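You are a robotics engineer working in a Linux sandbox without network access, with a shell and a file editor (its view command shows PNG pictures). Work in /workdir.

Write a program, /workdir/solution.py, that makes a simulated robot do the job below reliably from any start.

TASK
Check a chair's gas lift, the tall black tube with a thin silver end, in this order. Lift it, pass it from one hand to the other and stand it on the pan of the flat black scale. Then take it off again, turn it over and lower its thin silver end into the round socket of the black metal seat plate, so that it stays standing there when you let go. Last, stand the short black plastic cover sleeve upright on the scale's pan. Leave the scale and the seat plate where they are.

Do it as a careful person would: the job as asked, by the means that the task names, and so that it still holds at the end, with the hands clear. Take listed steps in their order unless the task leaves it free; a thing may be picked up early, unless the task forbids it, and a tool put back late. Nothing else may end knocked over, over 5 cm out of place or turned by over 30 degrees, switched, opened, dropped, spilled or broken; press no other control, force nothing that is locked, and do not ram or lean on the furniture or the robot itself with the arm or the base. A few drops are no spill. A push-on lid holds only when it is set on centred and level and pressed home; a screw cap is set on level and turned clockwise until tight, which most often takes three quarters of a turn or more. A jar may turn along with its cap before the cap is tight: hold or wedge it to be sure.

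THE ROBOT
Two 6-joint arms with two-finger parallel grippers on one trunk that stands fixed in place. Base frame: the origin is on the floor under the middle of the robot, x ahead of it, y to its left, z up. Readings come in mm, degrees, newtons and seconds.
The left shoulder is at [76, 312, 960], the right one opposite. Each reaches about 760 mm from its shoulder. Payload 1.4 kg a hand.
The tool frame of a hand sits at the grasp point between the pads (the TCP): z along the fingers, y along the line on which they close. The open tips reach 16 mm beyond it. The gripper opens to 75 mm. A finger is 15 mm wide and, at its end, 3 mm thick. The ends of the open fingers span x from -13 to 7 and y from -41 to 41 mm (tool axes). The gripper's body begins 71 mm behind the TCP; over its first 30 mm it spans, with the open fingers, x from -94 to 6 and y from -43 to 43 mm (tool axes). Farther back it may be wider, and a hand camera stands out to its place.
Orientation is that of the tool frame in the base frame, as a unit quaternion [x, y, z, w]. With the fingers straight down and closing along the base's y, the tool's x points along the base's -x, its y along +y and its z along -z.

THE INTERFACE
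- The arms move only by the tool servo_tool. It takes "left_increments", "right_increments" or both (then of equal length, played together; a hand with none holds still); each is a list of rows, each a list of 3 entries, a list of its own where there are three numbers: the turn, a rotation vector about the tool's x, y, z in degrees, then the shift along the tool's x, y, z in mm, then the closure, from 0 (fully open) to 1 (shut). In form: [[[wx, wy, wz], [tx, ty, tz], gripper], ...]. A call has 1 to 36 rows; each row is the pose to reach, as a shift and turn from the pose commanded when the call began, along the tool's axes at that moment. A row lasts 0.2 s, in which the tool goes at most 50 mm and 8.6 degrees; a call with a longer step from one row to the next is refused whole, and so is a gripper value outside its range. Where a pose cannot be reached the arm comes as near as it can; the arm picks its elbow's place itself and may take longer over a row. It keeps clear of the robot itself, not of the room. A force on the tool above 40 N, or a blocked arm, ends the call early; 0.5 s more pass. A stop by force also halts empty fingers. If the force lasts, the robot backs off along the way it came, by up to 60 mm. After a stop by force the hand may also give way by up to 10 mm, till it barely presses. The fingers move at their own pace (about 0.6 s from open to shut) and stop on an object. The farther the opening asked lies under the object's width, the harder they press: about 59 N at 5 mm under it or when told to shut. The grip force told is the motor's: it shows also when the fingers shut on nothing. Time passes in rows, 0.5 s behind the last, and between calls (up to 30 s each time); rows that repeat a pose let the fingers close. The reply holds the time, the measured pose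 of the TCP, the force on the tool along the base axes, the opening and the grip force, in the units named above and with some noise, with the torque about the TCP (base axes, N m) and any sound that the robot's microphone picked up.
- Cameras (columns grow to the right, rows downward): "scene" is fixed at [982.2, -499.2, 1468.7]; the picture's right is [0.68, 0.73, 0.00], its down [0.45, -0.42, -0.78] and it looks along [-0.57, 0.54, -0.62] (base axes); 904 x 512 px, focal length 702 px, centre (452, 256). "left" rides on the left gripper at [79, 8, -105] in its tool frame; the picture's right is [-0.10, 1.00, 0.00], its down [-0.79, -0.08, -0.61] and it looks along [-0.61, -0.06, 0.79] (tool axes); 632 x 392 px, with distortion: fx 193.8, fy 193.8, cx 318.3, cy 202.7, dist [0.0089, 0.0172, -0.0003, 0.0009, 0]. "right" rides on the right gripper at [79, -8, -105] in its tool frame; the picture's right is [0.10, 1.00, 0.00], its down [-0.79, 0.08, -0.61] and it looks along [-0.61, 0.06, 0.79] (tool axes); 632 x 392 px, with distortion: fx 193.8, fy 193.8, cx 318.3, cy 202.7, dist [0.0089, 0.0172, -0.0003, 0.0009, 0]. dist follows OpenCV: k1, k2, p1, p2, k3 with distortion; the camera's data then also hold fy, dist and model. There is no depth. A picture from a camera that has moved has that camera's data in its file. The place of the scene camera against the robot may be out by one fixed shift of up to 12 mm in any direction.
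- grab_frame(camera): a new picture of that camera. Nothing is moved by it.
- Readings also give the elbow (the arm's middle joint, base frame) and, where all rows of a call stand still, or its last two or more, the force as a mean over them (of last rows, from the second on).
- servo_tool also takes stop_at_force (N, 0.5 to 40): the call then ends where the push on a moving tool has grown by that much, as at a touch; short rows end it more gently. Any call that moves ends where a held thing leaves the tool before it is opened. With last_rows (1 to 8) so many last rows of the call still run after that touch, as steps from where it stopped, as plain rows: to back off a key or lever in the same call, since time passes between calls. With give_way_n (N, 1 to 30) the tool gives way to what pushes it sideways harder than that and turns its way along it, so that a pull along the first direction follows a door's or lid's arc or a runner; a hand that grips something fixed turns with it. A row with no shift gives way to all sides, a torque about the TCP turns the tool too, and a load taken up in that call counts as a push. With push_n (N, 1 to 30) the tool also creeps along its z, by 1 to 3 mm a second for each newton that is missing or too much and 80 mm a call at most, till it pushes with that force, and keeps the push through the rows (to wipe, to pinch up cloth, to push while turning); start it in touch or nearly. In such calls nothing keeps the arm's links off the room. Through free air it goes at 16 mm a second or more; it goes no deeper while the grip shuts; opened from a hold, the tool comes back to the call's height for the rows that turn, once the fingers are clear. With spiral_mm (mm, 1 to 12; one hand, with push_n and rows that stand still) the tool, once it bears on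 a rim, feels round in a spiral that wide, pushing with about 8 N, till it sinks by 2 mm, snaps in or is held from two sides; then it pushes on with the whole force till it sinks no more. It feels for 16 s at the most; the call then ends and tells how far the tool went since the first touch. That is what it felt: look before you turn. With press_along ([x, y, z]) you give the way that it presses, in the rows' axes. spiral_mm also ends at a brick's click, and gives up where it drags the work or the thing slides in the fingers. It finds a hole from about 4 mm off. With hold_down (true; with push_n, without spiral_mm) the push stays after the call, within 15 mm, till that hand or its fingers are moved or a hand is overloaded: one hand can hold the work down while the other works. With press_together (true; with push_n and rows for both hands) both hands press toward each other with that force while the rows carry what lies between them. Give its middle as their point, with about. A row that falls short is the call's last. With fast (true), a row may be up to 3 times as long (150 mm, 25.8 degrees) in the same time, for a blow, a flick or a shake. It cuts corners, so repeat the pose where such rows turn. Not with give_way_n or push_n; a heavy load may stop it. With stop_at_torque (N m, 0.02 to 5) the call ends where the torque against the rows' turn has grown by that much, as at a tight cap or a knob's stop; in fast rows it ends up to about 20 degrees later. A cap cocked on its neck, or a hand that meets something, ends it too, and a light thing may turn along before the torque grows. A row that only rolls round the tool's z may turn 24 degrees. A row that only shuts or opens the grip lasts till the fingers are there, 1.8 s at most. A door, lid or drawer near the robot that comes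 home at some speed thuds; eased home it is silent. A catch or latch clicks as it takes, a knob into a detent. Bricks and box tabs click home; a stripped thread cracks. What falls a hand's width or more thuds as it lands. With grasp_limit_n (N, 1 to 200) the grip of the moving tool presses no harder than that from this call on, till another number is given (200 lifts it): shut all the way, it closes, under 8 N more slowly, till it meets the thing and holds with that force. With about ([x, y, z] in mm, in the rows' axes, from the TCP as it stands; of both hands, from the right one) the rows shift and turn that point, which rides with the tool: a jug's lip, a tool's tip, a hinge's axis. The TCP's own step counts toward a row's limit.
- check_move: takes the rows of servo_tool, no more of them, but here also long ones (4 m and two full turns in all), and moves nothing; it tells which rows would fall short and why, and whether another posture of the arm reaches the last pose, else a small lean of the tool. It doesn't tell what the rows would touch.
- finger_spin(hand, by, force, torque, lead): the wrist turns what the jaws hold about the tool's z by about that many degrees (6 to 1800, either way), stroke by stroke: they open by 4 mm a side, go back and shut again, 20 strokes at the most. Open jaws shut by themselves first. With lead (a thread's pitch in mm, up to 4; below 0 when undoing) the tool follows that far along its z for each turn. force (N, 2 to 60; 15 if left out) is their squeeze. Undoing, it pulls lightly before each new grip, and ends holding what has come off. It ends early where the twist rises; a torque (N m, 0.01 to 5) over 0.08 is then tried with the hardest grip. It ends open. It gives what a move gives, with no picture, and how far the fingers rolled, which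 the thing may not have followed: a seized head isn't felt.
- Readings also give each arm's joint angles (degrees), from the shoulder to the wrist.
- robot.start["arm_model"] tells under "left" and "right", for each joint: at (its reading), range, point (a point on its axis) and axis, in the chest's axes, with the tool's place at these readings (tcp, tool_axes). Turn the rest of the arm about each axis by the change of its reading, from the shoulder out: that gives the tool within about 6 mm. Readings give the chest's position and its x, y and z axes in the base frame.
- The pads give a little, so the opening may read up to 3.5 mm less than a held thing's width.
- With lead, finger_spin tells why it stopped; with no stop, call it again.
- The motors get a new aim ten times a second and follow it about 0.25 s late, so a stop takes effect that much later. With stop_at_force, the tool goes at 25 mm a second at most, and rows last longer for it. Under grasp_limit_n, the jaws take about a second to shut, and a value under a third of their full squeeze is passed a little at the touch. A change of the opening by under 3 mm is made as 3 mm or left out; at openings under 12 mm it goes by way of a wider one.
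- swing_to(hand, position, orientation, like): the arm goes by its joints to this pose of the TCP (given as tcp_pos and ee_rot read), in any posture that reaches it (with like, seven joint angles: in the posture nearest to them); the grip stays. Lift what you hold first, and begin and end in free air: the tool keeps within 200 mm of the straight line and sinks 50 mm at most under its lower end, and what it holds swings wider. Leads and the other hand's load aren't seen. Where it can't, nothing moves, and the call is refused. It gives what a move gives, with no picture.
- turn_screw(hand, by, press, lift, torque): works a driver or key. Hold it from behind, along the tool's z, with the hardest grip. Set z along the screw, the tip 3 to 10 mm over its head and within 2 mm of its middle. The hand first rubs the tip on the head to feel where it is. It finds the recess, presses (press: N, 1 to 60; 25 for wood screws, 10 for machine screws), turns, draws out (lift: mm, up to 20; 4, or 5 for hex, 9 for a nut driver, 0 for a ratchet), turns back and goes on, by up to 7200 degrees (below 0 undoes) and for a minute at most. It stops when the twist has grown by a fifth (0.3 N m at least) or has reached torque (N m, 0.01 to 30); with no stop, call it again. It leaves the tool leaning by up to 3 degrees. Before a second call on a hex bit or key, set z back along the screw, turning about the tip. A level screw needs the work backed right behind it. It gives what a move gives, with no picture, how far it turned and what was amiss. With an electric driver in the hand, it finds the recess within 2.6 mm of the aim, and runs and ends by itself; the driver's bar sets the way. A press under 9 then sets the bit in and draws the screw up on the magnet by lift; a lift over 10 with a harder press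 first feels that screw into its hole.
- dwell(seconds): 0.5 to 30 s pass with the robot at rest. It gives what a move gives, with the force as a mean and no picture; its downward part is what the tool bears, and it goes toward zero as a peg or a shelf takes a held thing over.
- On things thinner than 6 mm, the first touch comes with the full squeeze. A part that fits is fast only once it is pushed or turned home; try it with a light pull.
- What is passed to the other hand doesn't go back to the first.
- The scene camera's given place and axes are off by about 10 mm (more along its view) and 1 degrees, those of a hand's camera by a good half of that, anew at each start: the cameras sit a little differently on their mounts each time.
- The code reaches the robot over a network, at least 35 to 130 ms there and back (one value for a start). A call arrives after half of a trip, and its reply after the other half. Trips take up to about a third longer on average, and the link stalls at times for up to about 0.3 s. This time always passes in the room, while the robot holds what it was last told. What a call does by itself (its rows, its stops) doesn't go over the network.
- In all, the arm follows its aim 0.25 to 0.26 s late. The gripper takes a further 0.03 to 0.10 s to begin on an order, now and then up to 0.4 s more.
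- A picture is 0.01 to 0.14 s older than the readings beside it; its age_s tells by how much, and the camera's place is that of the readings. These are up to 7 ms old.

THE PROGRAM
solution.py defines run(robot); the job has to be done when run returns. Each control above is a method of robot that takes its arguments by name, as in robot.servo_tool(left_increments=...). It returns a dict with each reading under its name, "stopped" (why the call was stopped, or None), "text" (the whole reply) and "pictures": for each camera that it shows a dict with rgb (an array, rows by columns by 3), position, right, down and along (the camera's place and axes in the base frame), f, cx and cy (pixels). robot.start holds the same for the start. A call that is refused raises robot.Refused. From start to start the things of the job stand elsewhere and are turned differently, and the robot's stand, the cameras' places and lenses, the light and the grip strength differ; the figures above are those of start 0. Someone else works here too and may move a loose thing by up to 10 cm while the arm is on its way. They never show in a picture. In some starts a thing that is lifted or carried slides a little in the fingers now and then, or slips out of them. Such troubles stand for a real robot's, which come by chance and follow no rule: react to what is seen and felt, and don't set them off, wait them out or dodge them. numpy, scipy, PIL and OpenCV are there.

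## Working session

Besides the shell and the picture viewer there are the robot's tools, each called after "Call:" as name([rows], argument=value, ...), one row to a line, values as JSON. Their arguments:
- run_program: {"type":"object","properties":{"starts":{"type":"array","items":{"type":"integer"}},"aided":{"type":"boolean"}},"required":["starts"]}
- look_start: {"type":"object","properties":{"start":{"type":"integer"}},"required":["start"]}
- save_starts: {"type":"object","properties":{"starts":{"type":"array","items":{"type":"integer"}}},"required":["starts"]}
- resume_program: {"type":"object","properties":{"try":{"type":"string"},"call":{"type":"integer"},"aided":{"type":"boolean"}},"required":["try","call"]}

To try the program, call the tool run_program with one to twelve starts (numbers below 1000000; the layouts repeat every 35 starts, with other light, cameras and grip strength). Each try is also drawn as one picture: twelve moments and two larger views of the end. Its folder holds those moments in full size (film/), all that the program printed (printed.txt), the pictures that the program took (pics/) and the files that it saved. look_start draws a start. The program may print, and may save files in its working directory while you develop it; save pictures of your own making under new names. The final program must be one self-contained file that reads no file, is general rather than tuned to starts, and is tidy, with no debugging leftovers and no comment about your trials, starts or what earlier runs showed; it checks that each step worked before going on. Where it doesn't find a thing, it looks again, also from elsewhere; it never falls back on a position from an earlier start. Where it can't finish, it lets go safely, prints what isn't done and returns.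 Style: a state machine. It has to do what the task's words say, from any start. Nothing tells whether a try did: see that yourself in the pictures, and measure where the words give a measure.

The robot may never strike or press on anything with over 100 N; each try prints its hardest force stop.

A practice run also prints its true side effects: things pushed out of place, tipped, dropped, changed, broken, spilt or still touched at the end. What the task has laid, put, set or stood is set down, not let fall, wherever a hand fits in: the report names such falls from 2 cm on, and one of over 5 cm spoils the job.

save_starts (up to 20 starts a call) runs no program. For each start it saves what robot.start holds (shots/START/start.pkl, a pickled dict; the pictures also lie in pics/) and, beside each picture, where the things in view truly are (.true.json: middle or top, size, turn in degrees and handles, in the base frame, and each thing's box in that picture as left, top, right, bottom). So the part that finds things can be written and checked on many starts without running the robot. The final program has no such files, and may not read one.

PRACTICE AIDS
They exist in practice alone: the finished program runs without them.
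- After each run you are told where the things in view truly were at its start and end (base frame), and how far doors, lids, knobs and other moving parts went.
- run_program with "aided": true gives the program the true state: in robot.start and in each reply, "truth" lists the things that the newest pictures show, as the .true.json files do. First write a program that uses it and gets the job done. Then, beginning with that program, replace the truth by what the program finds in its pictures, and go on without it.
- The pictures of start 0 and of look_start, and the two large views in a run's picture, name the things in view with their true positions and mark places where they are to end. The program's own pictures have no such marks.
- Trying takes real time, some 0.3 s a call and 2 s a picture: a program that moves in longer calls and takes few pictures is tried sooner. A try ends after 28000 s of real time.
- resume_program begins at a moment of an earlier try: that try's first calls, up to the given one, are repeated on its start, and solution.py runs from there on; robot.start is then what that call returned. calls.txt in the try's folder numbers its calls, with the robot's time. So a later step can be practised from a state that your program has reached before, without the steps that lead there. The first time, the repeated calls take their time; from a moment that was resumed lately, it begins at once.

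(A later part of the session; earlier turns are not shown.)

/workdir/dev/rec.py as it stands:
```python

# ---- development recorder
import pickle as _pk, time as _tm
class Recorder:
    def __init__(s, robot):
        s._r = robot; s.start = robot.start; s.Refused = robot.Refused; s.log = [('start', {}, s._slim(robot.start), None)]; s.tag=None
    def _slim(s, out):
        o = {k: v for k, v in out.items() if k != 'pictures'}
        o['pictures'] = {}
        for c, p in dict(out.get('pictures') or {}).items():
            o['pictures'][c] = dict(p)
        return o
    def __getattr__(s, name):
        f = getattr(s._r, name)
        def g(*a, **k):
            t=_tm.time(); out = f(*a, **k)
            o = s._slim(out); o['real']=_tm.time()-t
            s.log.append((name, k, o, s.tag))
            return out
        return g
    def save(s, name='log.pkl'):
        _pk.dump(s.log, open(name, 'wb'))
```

```bash
cd /workdir; ls; ls src dev runs; wc -l src/* dev/*.py; cat dev/mk.sh
```

```text
__pycache__
dev
pics
runs
shots
solution.py
src
start0
dev:
b_shapes_base.py
base.py
det1.py
e1.py
e1b.py
e2.py
feas.py
fit1.py
fit2.py
fit3.py
fit4.py
fit5.py
kin0.py
ld.py
mk.sh
rec.py
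shape.pkl
shapes0.py
tools_list.py

runs:
003_start0
004_start6

src:
a_geom.py
b_shapes.py
c_vision.py
d_arm.py
e_world.py
f_plan.py
  163 src/a_geom.py
  180 src/b_shapes.py
  288 src/c_vision.py
  165 src/d_arm.py
  121 src/e_world.py
   99 src/f_plan.py
   65 dev/b_shapes_base.py
   12 dev/base.py
   22 dev/det1.py
   30 dev/e1.py
   22 dev/e1b.py
   70 dev/e2.py
   20 dev/feas.py
   12 dev/fit1.py
   60 dev/fit2.py
   49 dev/fit3.py
   31 dev/fit4.py
   47 dev/fit5.py
   24 dev/kin0.py
   12 dev/ld.py
   22 dev/rec.py
   52 dev/shapes0.py
    9 dev/tools_list.py
 1575 total
cd /workdir; (cat src/[a-f]_*.py dev/rec.py; sed -n '/^def draw/,$p' dev/shapes0.py; cat "$@") > solution.py; python3 -m py_compile solution.py
```

```bash
cd /workdir; cat src/a_geom.py src/b_shapes.py
```

```text
import numpy as np
import cv2
from scipy.spatial.transform import Rotation

UP = np.array([0.0, 0.0, 1.0])


# ---------------------------------------------------------------- geometry

def unit(v):
    v = np.asarray(v, float)
    return v / np.maximum(np.linalg.norm(v, axis=-1, keepdims=True), 1e-12)


def rot(vec):
    """Rotation matrix of a rotation vector in degrees."""
    return cv2.Rodrigues(np.radians(np.asarray(vec, float)).reshape(3, 1))[0]


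def rotvec(R):
    """Rotation vector, in degrees, of a rotation matrix."""
    return np.degrees(Rotation.from_matrix(R).as_rotvec())


def turn_about(axis, angle):
    """Rotation matrices about a base axis (0, 1, 2) for an array of angles in degrees."""
    a = np.radians(np.asarray(angle, float))
    i, j = (axis + 1) % 3, (axis + 2) % 3
    R = np.zeros(a.shape + (3, 3))
    R[..., axis, axis] = 1
    R[..., i, i] = R[..., j, j] = np.cos(a)
    R[..., j, i] = np.sin(a)
    R[..., i, j] = -np.sin(a)
    return R


def align(a, b):
    """The smallest rotation that takes direction a to direction b."""
    a, b = unit(a), unit(b)
    c = np.cross(a, b)
    return rot(unit(c) * np.degrees(np.arctan2(np.linalg.norm(c), a @ b)))


def angle_between(a, b):
    return float(np.degrees(np.arccos(np.clip(unit(a) @ unit(b), -1, 1))))


def pose(R=None, p=None):
    T = np.eye(4)
    if R is not None:
        T[:3, :3] = R
    if p is not None:
        T[:3, 3] = p
    return T


def inverse(T):
    return pose(T[:3, :3].T, -T[:3, :3].T @ T[:3, 3])


def apply(T, points):
    return np.asarray(points, float) @ T[:3, :3].T + T[:3, 3]


def shifted(T, by):
    return pose(T[:3, :3], T[:3, 3] + by)


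def turned(T, R, about):
    """T turned by R (base axes) about a point."""
    return pose(R @ T[:3, :3], about + R @ (T[:3, 3] - about))


def blend(A, B, s):
    R = A[:3, :3] @ rot(s * rotvec(A[:3, :3].T @ B[:3, :3]))
    return pose(R, A[:3, 3] + s * (B[:3, 3] - A[:3, 3]))


def gap_between(A, B):
    """Distance and angle between two poses."""
    return np.linalg.norm(A[:3, 3] - B[:3, 3]), np.linalg.norm(rotvec(A[:3, :3].T @ B[:3, :3]))


LEVEL = np.array([[0.0, 0, 1], [0, 1, 0], [-1, 0, 0]])


def tool_axes(heading, dip, roll=0.0):
    """Tool axes with the fingers toward a heading and dipped; at roll 0 the camera hangs below."""
    return turn_about(2, heading) @ turn_about(1, dip) @ turn_about(0, roll) @ LEVEL


class Kinematics:
    """Closed-form kinematics of one arm.

    A posture is [yaw, shoulder, elbow, wrist pitch, wrist yaw, roll] in degrees; at zero the
    upper arm stands upright and the forearm and the fingers point ahead."""

    JOINTS = [0, 1, 3, 4, 5, 6]
    ZERO = np.array([0.0, 0, 90, 0, 90, 0])

    def __init__(self, model, chest):
        at, points, axes, ranges = (np.array(model[k], float)[self.JOINTS]
                                    for k in ("at", "point", "axis", "range"))
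        T, P, A = np.eye(4), [], []
        for i in range(6):
            P.append(apply(T, points[i]))
            A.append(T[:3, :3] @ axes[i])
            T = T @ turned(np.eye(4), rot(unit(axes[i]) * (self.ZERO[i] - at[i])), points[i])
        tcp = apply(T, model["tcp"])
        self.sign = np.sign([A[0][2], A[1][1], A[2][1], A[3][1], A[4][2], A[5][0]])
        self.low, self.high = np.sort((ranges - self.ZERO[:, None]) * self.sign[:, None], axis=1).T
        self.foot = np.array([P[0][0], P[0][1], P[1][2]]) + chest
        self.out = P[1][0] - P[0][0]
        self.upper = P[2][2] - P[1][2]
        fore = P[3] - P[2]
        self.fore = np.hypot(fore[0], fore[2])
        self.crank = np.degrees(np.arctan2(fore[2], fore[0]))
        self.wrist = P[4][0] - P[3][0]
        self.hand = np.array([P[5][2] - tcp[2], 0, tcp[0] - P[4][0]])

    def posture(self, readings):
        return (np.array(readings, float)[self.JOINTS] - self.ZERO) * self.sign

    def chain(self, q):
        """Shoulder, elbow, wrist pitch and wrist yaw points, the wrist link's axes, the tool pose."""
        q = np.asarray(q, float)
        yaw = turn_about(2, q[..., 0])
        shoulder = self.foot + yaw[..., 0] * self.out
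        elbow = shoulder + (yaw @ turn_about(1, q[..., 1]))[..., 2] * self.upper
        pitch = elbow + (yaw @ turn_about(1, q[..., 1] + q[..., 2] - self.crank))[..., 0] * self.fore
        link = yaw @ turn_about(1, q[..., 1:4].sum(-1))
        centre = pitch + link[..., 0] * self.wrist
        T = np.zeros(q.shape[:-1] + (4, 4))
        T[..., :3, :3] = link @ turn_about(2, q[..., 4]) @ turn_about(0, q[..., 5]) @ LEVEL
        T[..., :3, 3] = centre + T[..., :3, :3] @ self.hand
        T[..., 3, 3] = 1
        return shoulder, elbow, pitch, centre, link, T

    def forward(self, q):
        return self.chain(q)[-1]

    def solve(self, T):
        """Elbow-up postures for tool poses, and by how many mm each pose is out of reach."""
        R = T[..., :3, :3]
        centre = T[..., :3, 3] - R @ self.hand - self.foot
        yaw = np.degrees(np.arctan2(centre[..., 1], centre[..., 0]))
        M = turn_about(2, -yaw) @ R @ LEVEL.T
        dip = np.arctan2(-M[..., 2, 0], M[..., 0, 0])
        side = np.degrees(np.arcsin(np.clip(M[..., 1, 0], -1, 1)))
        roll = np.degrees(np.arctan2(-M[..., 1, 2], M[..., 1, 1]))
        r = np.hypot(centre[..., 0], centre[..., 1]) - self.out - self.wrist * np.cos(dip)
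        h = centre[..., 2] + self.wrist * np.sin(dip)
        d = np.hypot(r, h)
        bend = np.arccos(np.clip((d * d - self.upper ** 2 - self.fore ** 2) / (2 * self.upper * self.fore), -1, 1))
        lead = np.arctan2(self.fore * np.sin(bend), self.upper + self.fore * np.cos(bend))
        shoulder = np.degrees(np.arctan2(r, h) - lead)
        elbow = np.degrees(bend) - 90 + self.crank
        q = np.stack([yaw, shoulder, elbow, np.degrees(dip) - shoulder - elbow, side, roll], -1)
        return q, d - self.upper - self.fore

    def slack(self, q):
        """Degrees left to the nearest joint limit."""
        return np.minimum(q - self.low, self.high - q).min(-1)


# ---------------------------------------------------------------- the parts (mm, origin under their middle)

TABLE = 715.0


def rounded_box(width, length, corner, centre=(0, 0), step=2.0):
    """Points round a rounded rectangle and their outward normals, in the plane z = 0."""
    points, normals = [], []
    half = np.array([width, length]) / 2 - corner
    for k, sign in enumerate(((1, 1), (-1, 1), (-1, -1), (1, -1))):
        a = np.radians(90 * k + np.arange(0.5, max(int(corner * 1.6 / step), 1)) * 90 / max(int(corner * 1.6 / step), 1))
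        arc = np.c_[np.cos(a), np.sin(a)]
        n = np.array([-np.sin(k * np.pi / 2), np.cos(k * np.pi / 2)])
        count = max(int(2 * half[k % 2] / step), 1)
        run = (np.arange(0.5, count) * 2 * half[k % 2] / count)[:, None] * [-n[1], n[0]]
        points += [half * sign + corner * arc, half * sign + corner * n + run]
        normals += [arc, np.tile(n, (count, 1))]
    points, normals = np.concatenate(points) + centre, np.concatenate(normals)
    return np.c_[points, 0 * points[:, 0]], np.c_[normals, 0 * points[:, 0]]


def slab_outline(rim, bottom, top, eye):
    """The silhouette of an upright prism: its lower edge where it faces the eye, else its upper."""
    points, normals = rim
    facing = ((eye - points) * normals).sum(1) > 0
    return points + np.where(facing, bottom, top)[:, None] * UP, np.cross(UP, normals), normals


def lathe_outline(profile, eye, step=2.0):
    """The silhouette of a body turned about z, from its (radius, height) corners bottom up."""
    profile = np.array(profile, float)
    runs = np.diff(profile, axis=0)
    faces = np.r_[[[0, -1]], unit(runs)[:, ::-1] * [1, -1], [[0, 1]]]
    toward, away = np.arctan2(eye[1], eye[0]), np.hypot(eye[0], eye[1])
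    parts = []
    for (r, z), below, above in zip(profile, faces, faces[1:]):
        if below[0] * above[1] - below[1] * above[0] > 0.3:
            a = toward + np.arange(0, 2 * np.pi, step / r)
            radial = np.c_[np.cos(a), np.sin(a), 0 * a]
            sight = np.c_[away * np.cos(a - toward) - r, 0 * a + eye[2] - z]
            on = radial[(sight @ below) * (sight @ above) < 0]
            mean = unit(below + above)
            parts.append((r * on + z * UP, np.cross(UP, on), mean[0] * on + mean[1] * UP))
    for start, run, face in zip(profile, runs, faces[1:]):
        cosine = (start[0] - face[1] * (eye[2] - start[1]) / max(face[0], 1e-6)) / away
        if abs(cosine) < 1 and run[1] > 2 * step:
            line = start + np.arange(step / 2, run[1], step)[:, None] / run[1] * run
            for a in toward + np.arccos(cosine) * np.array([-1, 1]):
                radial = np.array([np.cos(a), np.sin(a), 0])
                parts.append((line[:, :1] * radial + line[:, 1:] * UP,
                              np.tile(unit(run[0] * radial + run[1] * UP), (len(line), 1)), np.tile(radial, (len(line), 1))))
    return joined(parts)


def joined(parts):
    return tuple(np.concatenate(column) for column in zip(*parts))


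def unhidden(outline, eye, capsules):
    """The outline without the points that have one of the capsules in front of or behind them."""
    far = eye + 2 * (outline[0] - eye)
    keep = (segment_distance(eye, far[:, None], capsules[:, :3], capsules[:, 3:6]) > capsules[:, 6]).all(1)
    return tuple(column[keep] for column in outline)


def only(outline, keep):
    return tuple(column[keep] for column in outline)


def grid_of(xs, ys, zs):
    return np.stack(np.meshgrid(xs, ys, zs), -1).reshape(-1, 3).astype(float)


class Shape:
    """A body's outline for a given eye, capsules round its bulk, and points on its black faces.

    An outline is three arrays: points, tangents, and directions toward the brighter side."""

    capsules = np.zeros((0, 7))
    black = np.zeros((0, 3))
    slab = None

    def rough_outline(self, eye):
        return self.outline(eye)


class Lift(Shape):
    name = "gas lift"
    LENGTH, TUBE, RADIUS, ROD = 290.0, 191.0, 24.8, 14.0
    capsules = np.array([[0, 0, 18, 0, 0, 176, 27], [0, 0, 205, 0, 0, 280, 16.0]])
    black = grid_of([0], [0], np.arange(20, 170, 10))

    def outline(self, eye):
        tube = lathe_outline([(21.8, 0), (self.RADIUS, 30), (self.RADIUS, self.TUBE)], eye)
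        return unhidden(tube, eye, np.array([[0, 0, 200, 0, 0, 280, 17.0]]))


class Cover(Shape):
    name = "cover sleeve"
    RADIUS, WALL, LENGTH = 33.3, 62.0, 77.0
    capsules = np.array([[0, 0, 26, 0, 0, 51, 39.0]])
    black = grid_of([-12, 12], [-12, 12], [20, 38, 56])

    def outline(self, eye):
        return lathe_outline([(self.RADIUS, 0), (self.RADIUS, self.WALL), (27.8, self.LENGTH)], eye)


class Scale(Shape):
    name = "scale"
    HEIGHT, PAN, PAN_SIZE = 18.0, np.array([0, 18.0, 18.0]), np.array([146.0, 140.0])
    RIM = rounded_box(170, 220, 22)
    slab = np.array([85.0, 110.0, HEIGHT])
    DISPLAY = rounded_box(60, 24, 0.5, (0, -86.2))
    black = grid_of([-65, -22, 22, 65], [-55, -10, 35, 75], [18])

    def rough_outline(self, eye):
        return slab_outline(self.RIM, 0, self.HEIGHT, eye)

    def outline(self, eye):
        rim = slab_outline(self.RIM, 0, self.HEIGHT - 1, eye)
        display = slab_outline((self.DISPLAY[0], -self.DISPLAY[1]), self.HEIGHT, self.HEIGHT, eye)
        return joined([only(rim, (unit(eye - rim[0]) * rim[2]).sum(1) < -0.08), display])


class Plate(Shape):
    name = "seat plate"
    SOCKET, RIM_HEIGHT, FLOOR_HEIGHT = np.array([0, -45.0, 0]), 62.0, 31.0
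    RIM = rounded_box(184, 264, 20)
    slab = np.array([92.0, 132.0, 3.0])
    HANDLE, BORE = rounded_box(62, 32, 5, (201, -45)), rounded_box(28.02, 28.02, 14, SOCKET[:2])
    LEVER = grid_of(np.arange(42, 90, 4), [-45], [16])
    SLOTS = [rounded_box(9, 22, 0.5, (x, y)) for x in (-68, 68) for y in (-110, 110)]
    capsules = np.array([[0, 52, 38, 0, 52, 45, 35], [0, -45, 35, 0, -45, 45, 27],
                         [-18, -65, 14, -18, 65, 14, 22], [18, -65, 14, 18, 65, 14, 22],
                         [35, -45, 16, 170, -45, 30, 8], [178, -52, 33, 225, -52, 37, 11], [178, -38, 33, 225, -38, 37, 11.0]])
    black = grid_of([-75, -55, 55, 75], [-85, -15, 40, 85], [2])

    def rough_outline(self, eye):
        return slab_outline(self.RIM, 0, 2.5, eye)

    def outline(self, eye):
        slots = [slab_outline((points, -normals), 0, 2.5, eye) for points, normals in self.SLOTS]
        return joined([unhidden(joined([self.rough_outline(eye)] + slots), eye, self.capsules),
                       unhidden(slab_outline(self.HANDLE, 30, 39, eye), eye, self.capsules[[0, 1, 4]]),
                       unhidden(slab_outline(self.BORE, self.RIM_HEIGHT, self.RIM_HEIGHT, eye), eye, self.capsules[:1])])


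class Chest(Shape):
    """The robot's own cross beam, in the base frame: it pins the scene camera to the robot."""

    LOW, HIGH = np.array([-79, -432.9, 794.3]), np.array([162.5, 432.9, 858.0])

    def outline(self, eye):
        size, middle = self.HIGH - self.LOW, (self.HIGH + self.LOW) / 2
        return slab_outline(rounded_box(size[0], size[1], 1, middle[:2], step=8), self.LOW[2], self.HIGH[2], eye)


class Fingers(Shape):
    """The fingers as the hand's own camera sees them, in the tool frame."""

    INNER = np.array([[5, 0, 14.2], [-4.5, 0, 14.3], [-16.8, 0, 0.7], [-43.2, 0, -40]])
    OUTER = np.array([[6.3, 2.7, 14.2], [8.3, 6.4, -15.6], [10.3, 16.3, -45]])
    BULK = np.r_[INNER, OUTER, [[7, 0, 16], [-62, 0, -68], [12, 22, -55], [12, 24, -72], [12, 0, -72], [-50, 24, -72]]]
    BODY = grid_of([-94, 12], [-48, 48], [-104, -62])

    def __init__(self, gap):
        self.gap = gap

    def sides(self, points):
        return [(points + [0, self.gap / 2, 0]) * [1, side, 1] for side in (-1, 1)]

    def outline(self, eye):
        parts = []
        for line in self.sides(self.INNER) + self.sides(self.OUTER):
            for a, b in zip(line, line[1:]):
                s = np.arange(0.5, np.linalg.norm(b - a), 1.3)[:, None]
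                parts.append((a + s * unit(b - a), np.tile(unit(b - a), (len(s), 1)), np.tile([0, 1.0, 0], (len(s), 1))))
        return joined(parts)
```

```bash
cd /workdir; cat src/c_vision.py
```

```text
# ---------------------------------------------------------------- fitting outlines to pictures

class Node:
    """A pose with a Gaussian prior, riding on a parent.

    The columns of root are the one-sigma ways it may deviate: a shift in mm, then a turn in
    degrees about its own origin, both in the parent's axes."""

    def __init__(self, mean, root=None, parent=None, shape=None):
        self.parent, self.shape = parent, shape
        self.reset(mean, np.zeros((6, 0)) if root is None else root)

    def reset(self, mean, root):
        self.mean, self.root = mean, root
        self.z, self.covariance = np.zeros(root.shape[1]), np.eye(root.shape[1])

    def local(self):
        d = self.root @ self.z
        return pose(rot(d[3:]) @ self.mean[:3, :3], self.mean[:3, 3] + d[:3])

    def world(self):
        return self.local() if self.parent is None else self.parent.world() @ self.local()

    def rides_on(self, other):
        return self is other or (self.parent is not None and self.parent.rides_on(other))

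    def motion(self, points):
        """How points that ride on this node move with each of its unknowns."""
        axes = np.eye(3) if self.parent is None else self.parent.world()[:3, :3]
        shift, turn = axes @ self.root[:3], np.radians(axes @ self.root[3:])
        arm = points - self.world()[:3, 3]
        return shift + np.cross(turn.T[None], arm[:, None]).transpose(0, 2, 1)


def spread(*sigmas, about=(0, 0, 0)):
    """A prior's root from the sigmas of x, y, z and of three turns about a point; zero locks one."""
    root = np.diag(np.array(sigmas, float))
    root[:3, 3:] = np.cross(about, np.radians(root[3:, 3:]).T).T
    return root[:, np.array(sigmas) > 0]


def segment_distance(a, b, c, d):
    """Distances between segments ab and cd (broadcast)."""
    u, v, w = b - a, d - c, a - c
    uu, vv = np.maximum((u * u).sum(-1), 1e-9), np.maximum((v * v).sum(-1), 1e-9)
    uv, uw, vw = (u * v).sum(-1), (u * w).sum(-1), (v * w).sum(-1)
    s = np.clip((uv * vw - vv * uw) / np.maximum(uu * vv - uv * uv, 1e-6), 0, 1)
    t = np.clip((uv * s + vw) / vv, 0, 1)
    s = np.clip((uv * t - uw) / uu, 0, 1)
    return np.linalg.norm(w + s[..., None] * u - t[..., None] * v, axis=-1)


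def moved_capsules(T, capsules):
    """Capsules are rows of two end points and a radius."""
    return np.c_[apply(T, capsules[:, :3]), apply(T, capsules[:, 3:6]), capsules[:, 6]]


class View:
    """One picture, the node of its camera and what is known to stand in the way."""

    BINS = 24

    def __init__(self, picture, node, blockers=None):
        self.node, self.rgb = node, np.asarray(picture["rgb"])[..., :3]
        self.blockers = np.zeros((0, 7)) if blockers is None else blockers
        self.focal = np.array([picture["f"], picture.get("fy", picture["f"])], float)
        self.centre = np.array([picture["cx"], picture["cy"]], float) - 0.5
        self.dist = np.array(picture.get("dist", np.zeros(5)), float)
        grey = self.rgb.astype(np.float32) @ np.float32([0.5, 0.4, 0.1])
        self.grey, self.light = cv2.GaussianBlur(grey, (0, 0), 0.6), cv2.GaussianBlur(grey ** 2, (0, 0), 0.6)
        self.size = np.array(self.grey.shape[::-1])
        self.clear = np.zeros(self.grey.shape, np.uint8)
        self.clear[3:-3, 3:-3] = 1
        self.maps = {}

    def eye(self):
        return self.node.world()[:3, 3]

    def pixels(self, local):
        """Pixels of points given in the camera's axes."""
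        xy = np.clip(local[..., :2] / np.maximum(local[..., 2:], 1e-3), -4, 4)
        if self.dist.any():
            k1, k2, p1, p2, k3 = self.dist
            x, y = xy[..., 0], xy[..., 1]
            r = x * x + y * y
            xy = np.stack([x * k + 2 * p1 * x * y + p2 * (r + 2 * x * x),
                           y * k + 2 * p2 * x * y + p1 * (r + 2 * y * y)], -1)
        return np.where(local[..., 2:] > 5, xy * self.focal + self.centre, -1e4)

    def project(self, points):
        return self.pixels(apply(inverse(self.node.world()), points))

    def index(self, uv):
        ij = np.clip(np.rint(uv), 0, self.size - 1).astype(np.intp)
        return ij[..., 1], ij[..., 0]

    def sees(self, points, blockers=None):
        """Which points lie in the picture with nothing known in front of them."""
        seen = self.clear[self.index(self.project(points))] > 0
        caps = self.blockers if blockers is None else np.r_[self.blockers, blockers]
        if len(caps) and seen.any():
            d = segment_distance(self.eye(), points[seen][:, None], caps[:, :3], caps[:, 3:6])
            seen[seen] = (d > caps[:, 6]).all(1)
        return seen

    def normals(self, points, tangents, outward):
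        """Pixels of outline points and the outline's outward normals in the picture."""
        uv = self.project(points)
        t = unit(self.project(points + 0.2 * tangents) - uv)
        n = np.stack([t[..., 1], -t[..., 0]], -1)
        return uv, n * np.sign((n * (self.project(points + 0.2 * outward) - uv)).sum(-1, keepdims=True))

    def bins(self, normals):
        return np.rint(np.arctan2(normals[..., 1], normals[..., 0]) / (2 * np.pi) * self.BINS).astype(int) % self.BINS

    def edge_map(self, reach):
        """For each direction, how near each pixel is to an edge that gets brighter that way."""
        if reach not in self.maps:
            level = np.log(cv2.GaussianBlur(self.grey, (0, 0), 0.7) + 25)
            gx, gy = (cv2.Sobel(level, cv2.CV_32F, *d) / 8 for d in ((1, 0), (0, 1)))
            size = np.hypot(gx, gy) + 1e-6
            strength = size ** 2 / (size ** 2 + 0.07 ** 2)
            disc = cv2.getStructuringElement(cv2.MORPH_ELLIPSE, (2 * reach - 1,) * 2)
            layers = []
            for a in np.arange(self.BINS) * 2 * np.pi / self.BINS:
                match = np.exp(14 * ((gx * np.float32(np.cos(a)) + gy * np.float32(np.sin(a))) / size - 1))
                layer = cv2.dilate(cv2.GaussianBlur(strength * match, (0, 0), 0.8), disc)
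                layers.append((cv2.GaussianBlur(layer, (0, 0), 0.6 * reach) * 255).astype(np.uint8) * self.clear)
            self.maps[reach] = np.array(layers)
        return self.maps[reach]

    def find_edges(self, uv, n, reach, either=False):
        """Offsets along the normals to the likeliest edge within reach, and how clear each is."""
        steps = np.arange(-reach - 1, reach + 1.1, 0.5)
        line = uv[:, None] + steps[:, None] * n[:, None]
        side = np.stack([-n[:, 1], n[:, 0]], -1)[:, None]
        profile = sum(cv2.remap(self.light, (line + k * side).astype(np.float32), None, cv2.INTER_LINEAR,
                                borderMode=cv2.BORDER_REPLICATE) for k in (-1, 0, 1)) / 3
        slope = profile[:, 2:] - profile[:, :-2]
        slope = np.abs(slope) if either else slope
        contrast = 0.6 * slope / (profile[:, 1:-1] + 1500)
        mid = slope[:, 1:-1]
        peak = (mid >= slope[:, :-2]) & (mid > slope[:, 2:]) & (mid > 0)
        clarity = contrast[:, 1:-1] ** 2 / (contrast[:, 1:-1] ** 2 + 0.07 ** 2) * peak
        best = (clarity * np.exp(-0.4 * (steps[2:-2] / reach) ** 2)).argmax(1)
        i = np.arange(len(uv))
        a, b, c = slope[i, best], slope[i, best + 1], slope[i, best + 2]
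        fine = np.clip(0.5 * (a - c) / np.minimum(a - 2 * b + c, -1e-6), -0.5, 0.5)
        return steps[2:-2][best] + 0.5 * fine, clarity[i, best]


class Sighting:
    """The outline of one body in one view."""

    def __init__(self, view, body, others=()):
        self.view, self.body, self.others = view, body, [o for o in others if o is not body]

    def trace(self):
        """Work out which outline points should show, about two pixels apart."""
        view, T = self.view, self.body.world()
        local, tangents, outward = self.body.shape.outline(apply(inverse(T), view.eye()))
        points, tangents = apply(T, local), tangents @ T[:3, :3].T
        uv, n = view.normals(points, tangents, outward @ T[:3, :3].T)
        if isinstance(self.body.shape, Fingers):
            keep = np.ones(len(uv), bool)
        else:
            keep = view.sees(points, np.concatenate(
                [np.zeros((0, 7))] + [moved_capsules(o.world(), o.shape.capsules) for o in self.others]))
        cells = (np.floor(uv / 2.5) @ [1, 4096]) * 8 + view.bins(n) // 4
        keep &= np.isin(np.arange(len(uv)), np.unique(cells, return_index=True)[1])
        self.local, self.uv, self.n = local[keep], uv[keep], n[keep]
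        return len(self.local)

    def measure(self, reach):
        self.edge, self.clarity = np.zeros((0, 2)), np.zeros(0)
        if self.trace():
            offset, self.clarity = self.view.find_edges(self.uv, self.n, reach, isinstance(self.body.shape, Fingers))
            self.edge = self.uv + offset[:, None] * self.n

    def flow(self, nodes):
        """Pixels of the outline points and how they move with the unknowns of the nodes."""
        points = apply(self.body.world(), self.local)
        uv = self.view.project(points[None] + 0.1 * np.eye(4, 3, -1)[:, None])
        slope = (uv[1:] - uv[0]).transpose(1, 2, 0) / 0.1
        parts = [(int(self.body.rides_on(k)) - int(self.view.node.rides_on(k))) for k in nodes]
        return uv[0], np.concatenate([sign * slope @ k.motion(points) if sign else np.zeros((len(points), 2, len(k.z)))
                                      for sign, k in zip(parts, nodes)], 2)

    def support(self):
        """How many outline points lie on an edge, and how many should show."""
        self.measure(2)
        miss = np.linalg.norm(self.edge - self.uv, axis=1)
        return float((np.minimum(self.clarity * 2, 1) * np.exp(-0.5 * (miss / 0.8) ** 2)).sum()), len(miss)


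def support(sightings):
    """The share of the visible outline that lies on edges, and the number of such points."""
    hits, count = np.sum([s.support() for s in sightings] + [(0, 0)], axis=0)
    return hits / max(count, 1), hits


def advance(nodes, step):
    for node in nodes:
        node.z, step = node.z + step[:len(node.z)], step[len(node.z):]


def refine(sightings, nodes, reaches=(5, 3, 2, 2)):
    """Pull the nodes onto the edges; each is left with the covariance of its unknowns."""
    for reach in reaches:
        for s in sightings:
            s.measure(reach)
        for _ in range(3):
            z = np.concatenate([k.z for k in nodes])
            H, g = np.eye(len(z)), -z
            for s in sightings:
                if len(s.local):
                    uv, flow = s.flow(nodes)
                    J, miss = np.einsum("ni,nik->nk", s.n, flow), ((s.edge - uv) * s.n).sum(1)
                    w = s.clarity / (1 + (miss / (0.35 * reach)) ** 2) ** 2 / (0.35 * reach) ** 2
                    H, g = H + J.T @ (w[:, None] * J), g + J.T @ (w * miss)
            advance(nodes, np.linalg.solve(H, g))
    covariance, ends = np.linalg.inv(H), np.cumsum([len(k.z) for k in nodes])
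    for node, end in zip(nodes, ends):
        node.covariance = covariance[end - len(node.z):end, end - len(node.z):end]


def search(sightings, nodes, rounds=((4, 1.0), (4, 0.45), (2, 0.25), (2, 0.1)), tries=2500):
    """Look through the nodes' priors for where the outlines lie best on edges."""
    random = np.random.default_rng(0)
    for reach, width in rounds:
        live = [s for s in sightings if s.trace()]
        if not live:
            return
        z = np.concatenate([k.z for k in nodes])
        steps = random.normal(size=(tries, len(z))) * width * random.uniform(0.3, 1.3, (tries, 1))
        steps[0] = 0
        score = -0.5 * ((z + steps) ** 2).sum(1)
        for s in live:
            stride = len(s.local) // 90 + 1
            uv, flow = (a[::stride] for a in s.flow(nodes))
            rows, cols = s.view.index(uv + (flow @ steps.T).transpose(2, 0, 1))
            score += s.view.edge_map(reach)[s.view.bins(s.n[::stride]), rows, cols].sum(1) * stride / 255
        advance(nodes, steps[score.argmax()])


def blackness(view, body):
    """The share of a body's black faces that is clearly darker than the table round it."""
    T = body.world()
    points = apply(T, body.shape.black)
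    points = points[view.sees(points)]
    ring = turn_about(2, np.arange(0, 360, 10))[:, :, 0] * np.tile([120, 200], 18)[:, None] + [T[0, 3], T[1, 3], TABLE]
    ring = ring[view.sees(ring)]
    if len(points) == 0 or len(ring) == 0:
        return 0.0
    table = np.percentile(view.grey[view.index(view.project(ring))], 65)
    return float(np.mean(view.grey[view.index(view.project(points))] < 0.7 * table))


def scan(view, shape, rests, area, allowed, count=8, step=8.0, tile=128.0):
    """The places on the table where the shape's outline best meets edges.

    rests are the poses to try at each spot; allowed tells which spots are still free."""
    to_camera, edges, found = inverse(view.node.world()), view.edge_map(4), []
    offsets = grid_of(*[np.arange(-tile / 2, tile / 2, step)] * 2, [0])
    for centre in grid_of(np.arange(area[0], area[1], tile) + tile / 2, np.arange(area[2], area[3], tile) + tile / 2, [TABLE]):
        free = allowed(centre + offsets)
        if not free.any() or not view.sees(centre + 1.5 * offsets[::7] + 20 * UP).any():
            continue
        for rest in rests:
            T = shifted(rest, centre)
            outline = shape.rough_outline(apply(inverse(T), view.eye()))
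            points, tangents, outward = only(outline, np.linspace(0, len(outline[0]) - 1, 40).astype(int))
            points = apply(T, points)
            bins = view.bins(view.normals(points, tangents @ T[:3, :3].T, outward @ T[:3, :3].T)[1])
            local = apply(to_camera, points).astype(np.float32) + (offsets @ to_camera[:3, :3].T).astype(np.float32)[:, None]
            rows, cols = view.index(view.pixels(local))
            score = free * edges[bins, rows, cols].sum(1) / np.maximum(view.clear[rows, cols].sum(1), 28)
            found.append((score.max(), shifted(T, offsets[score.argmax()])))
    best = []
    for _, T in sorted(found, key=lambda f: -f[0]):
        if all(d > 30 or a > 20 for d, a in (gap_between(T, B) for B in best)):
            best.append(T)
        if len(best) == count:
            break
    return best
```

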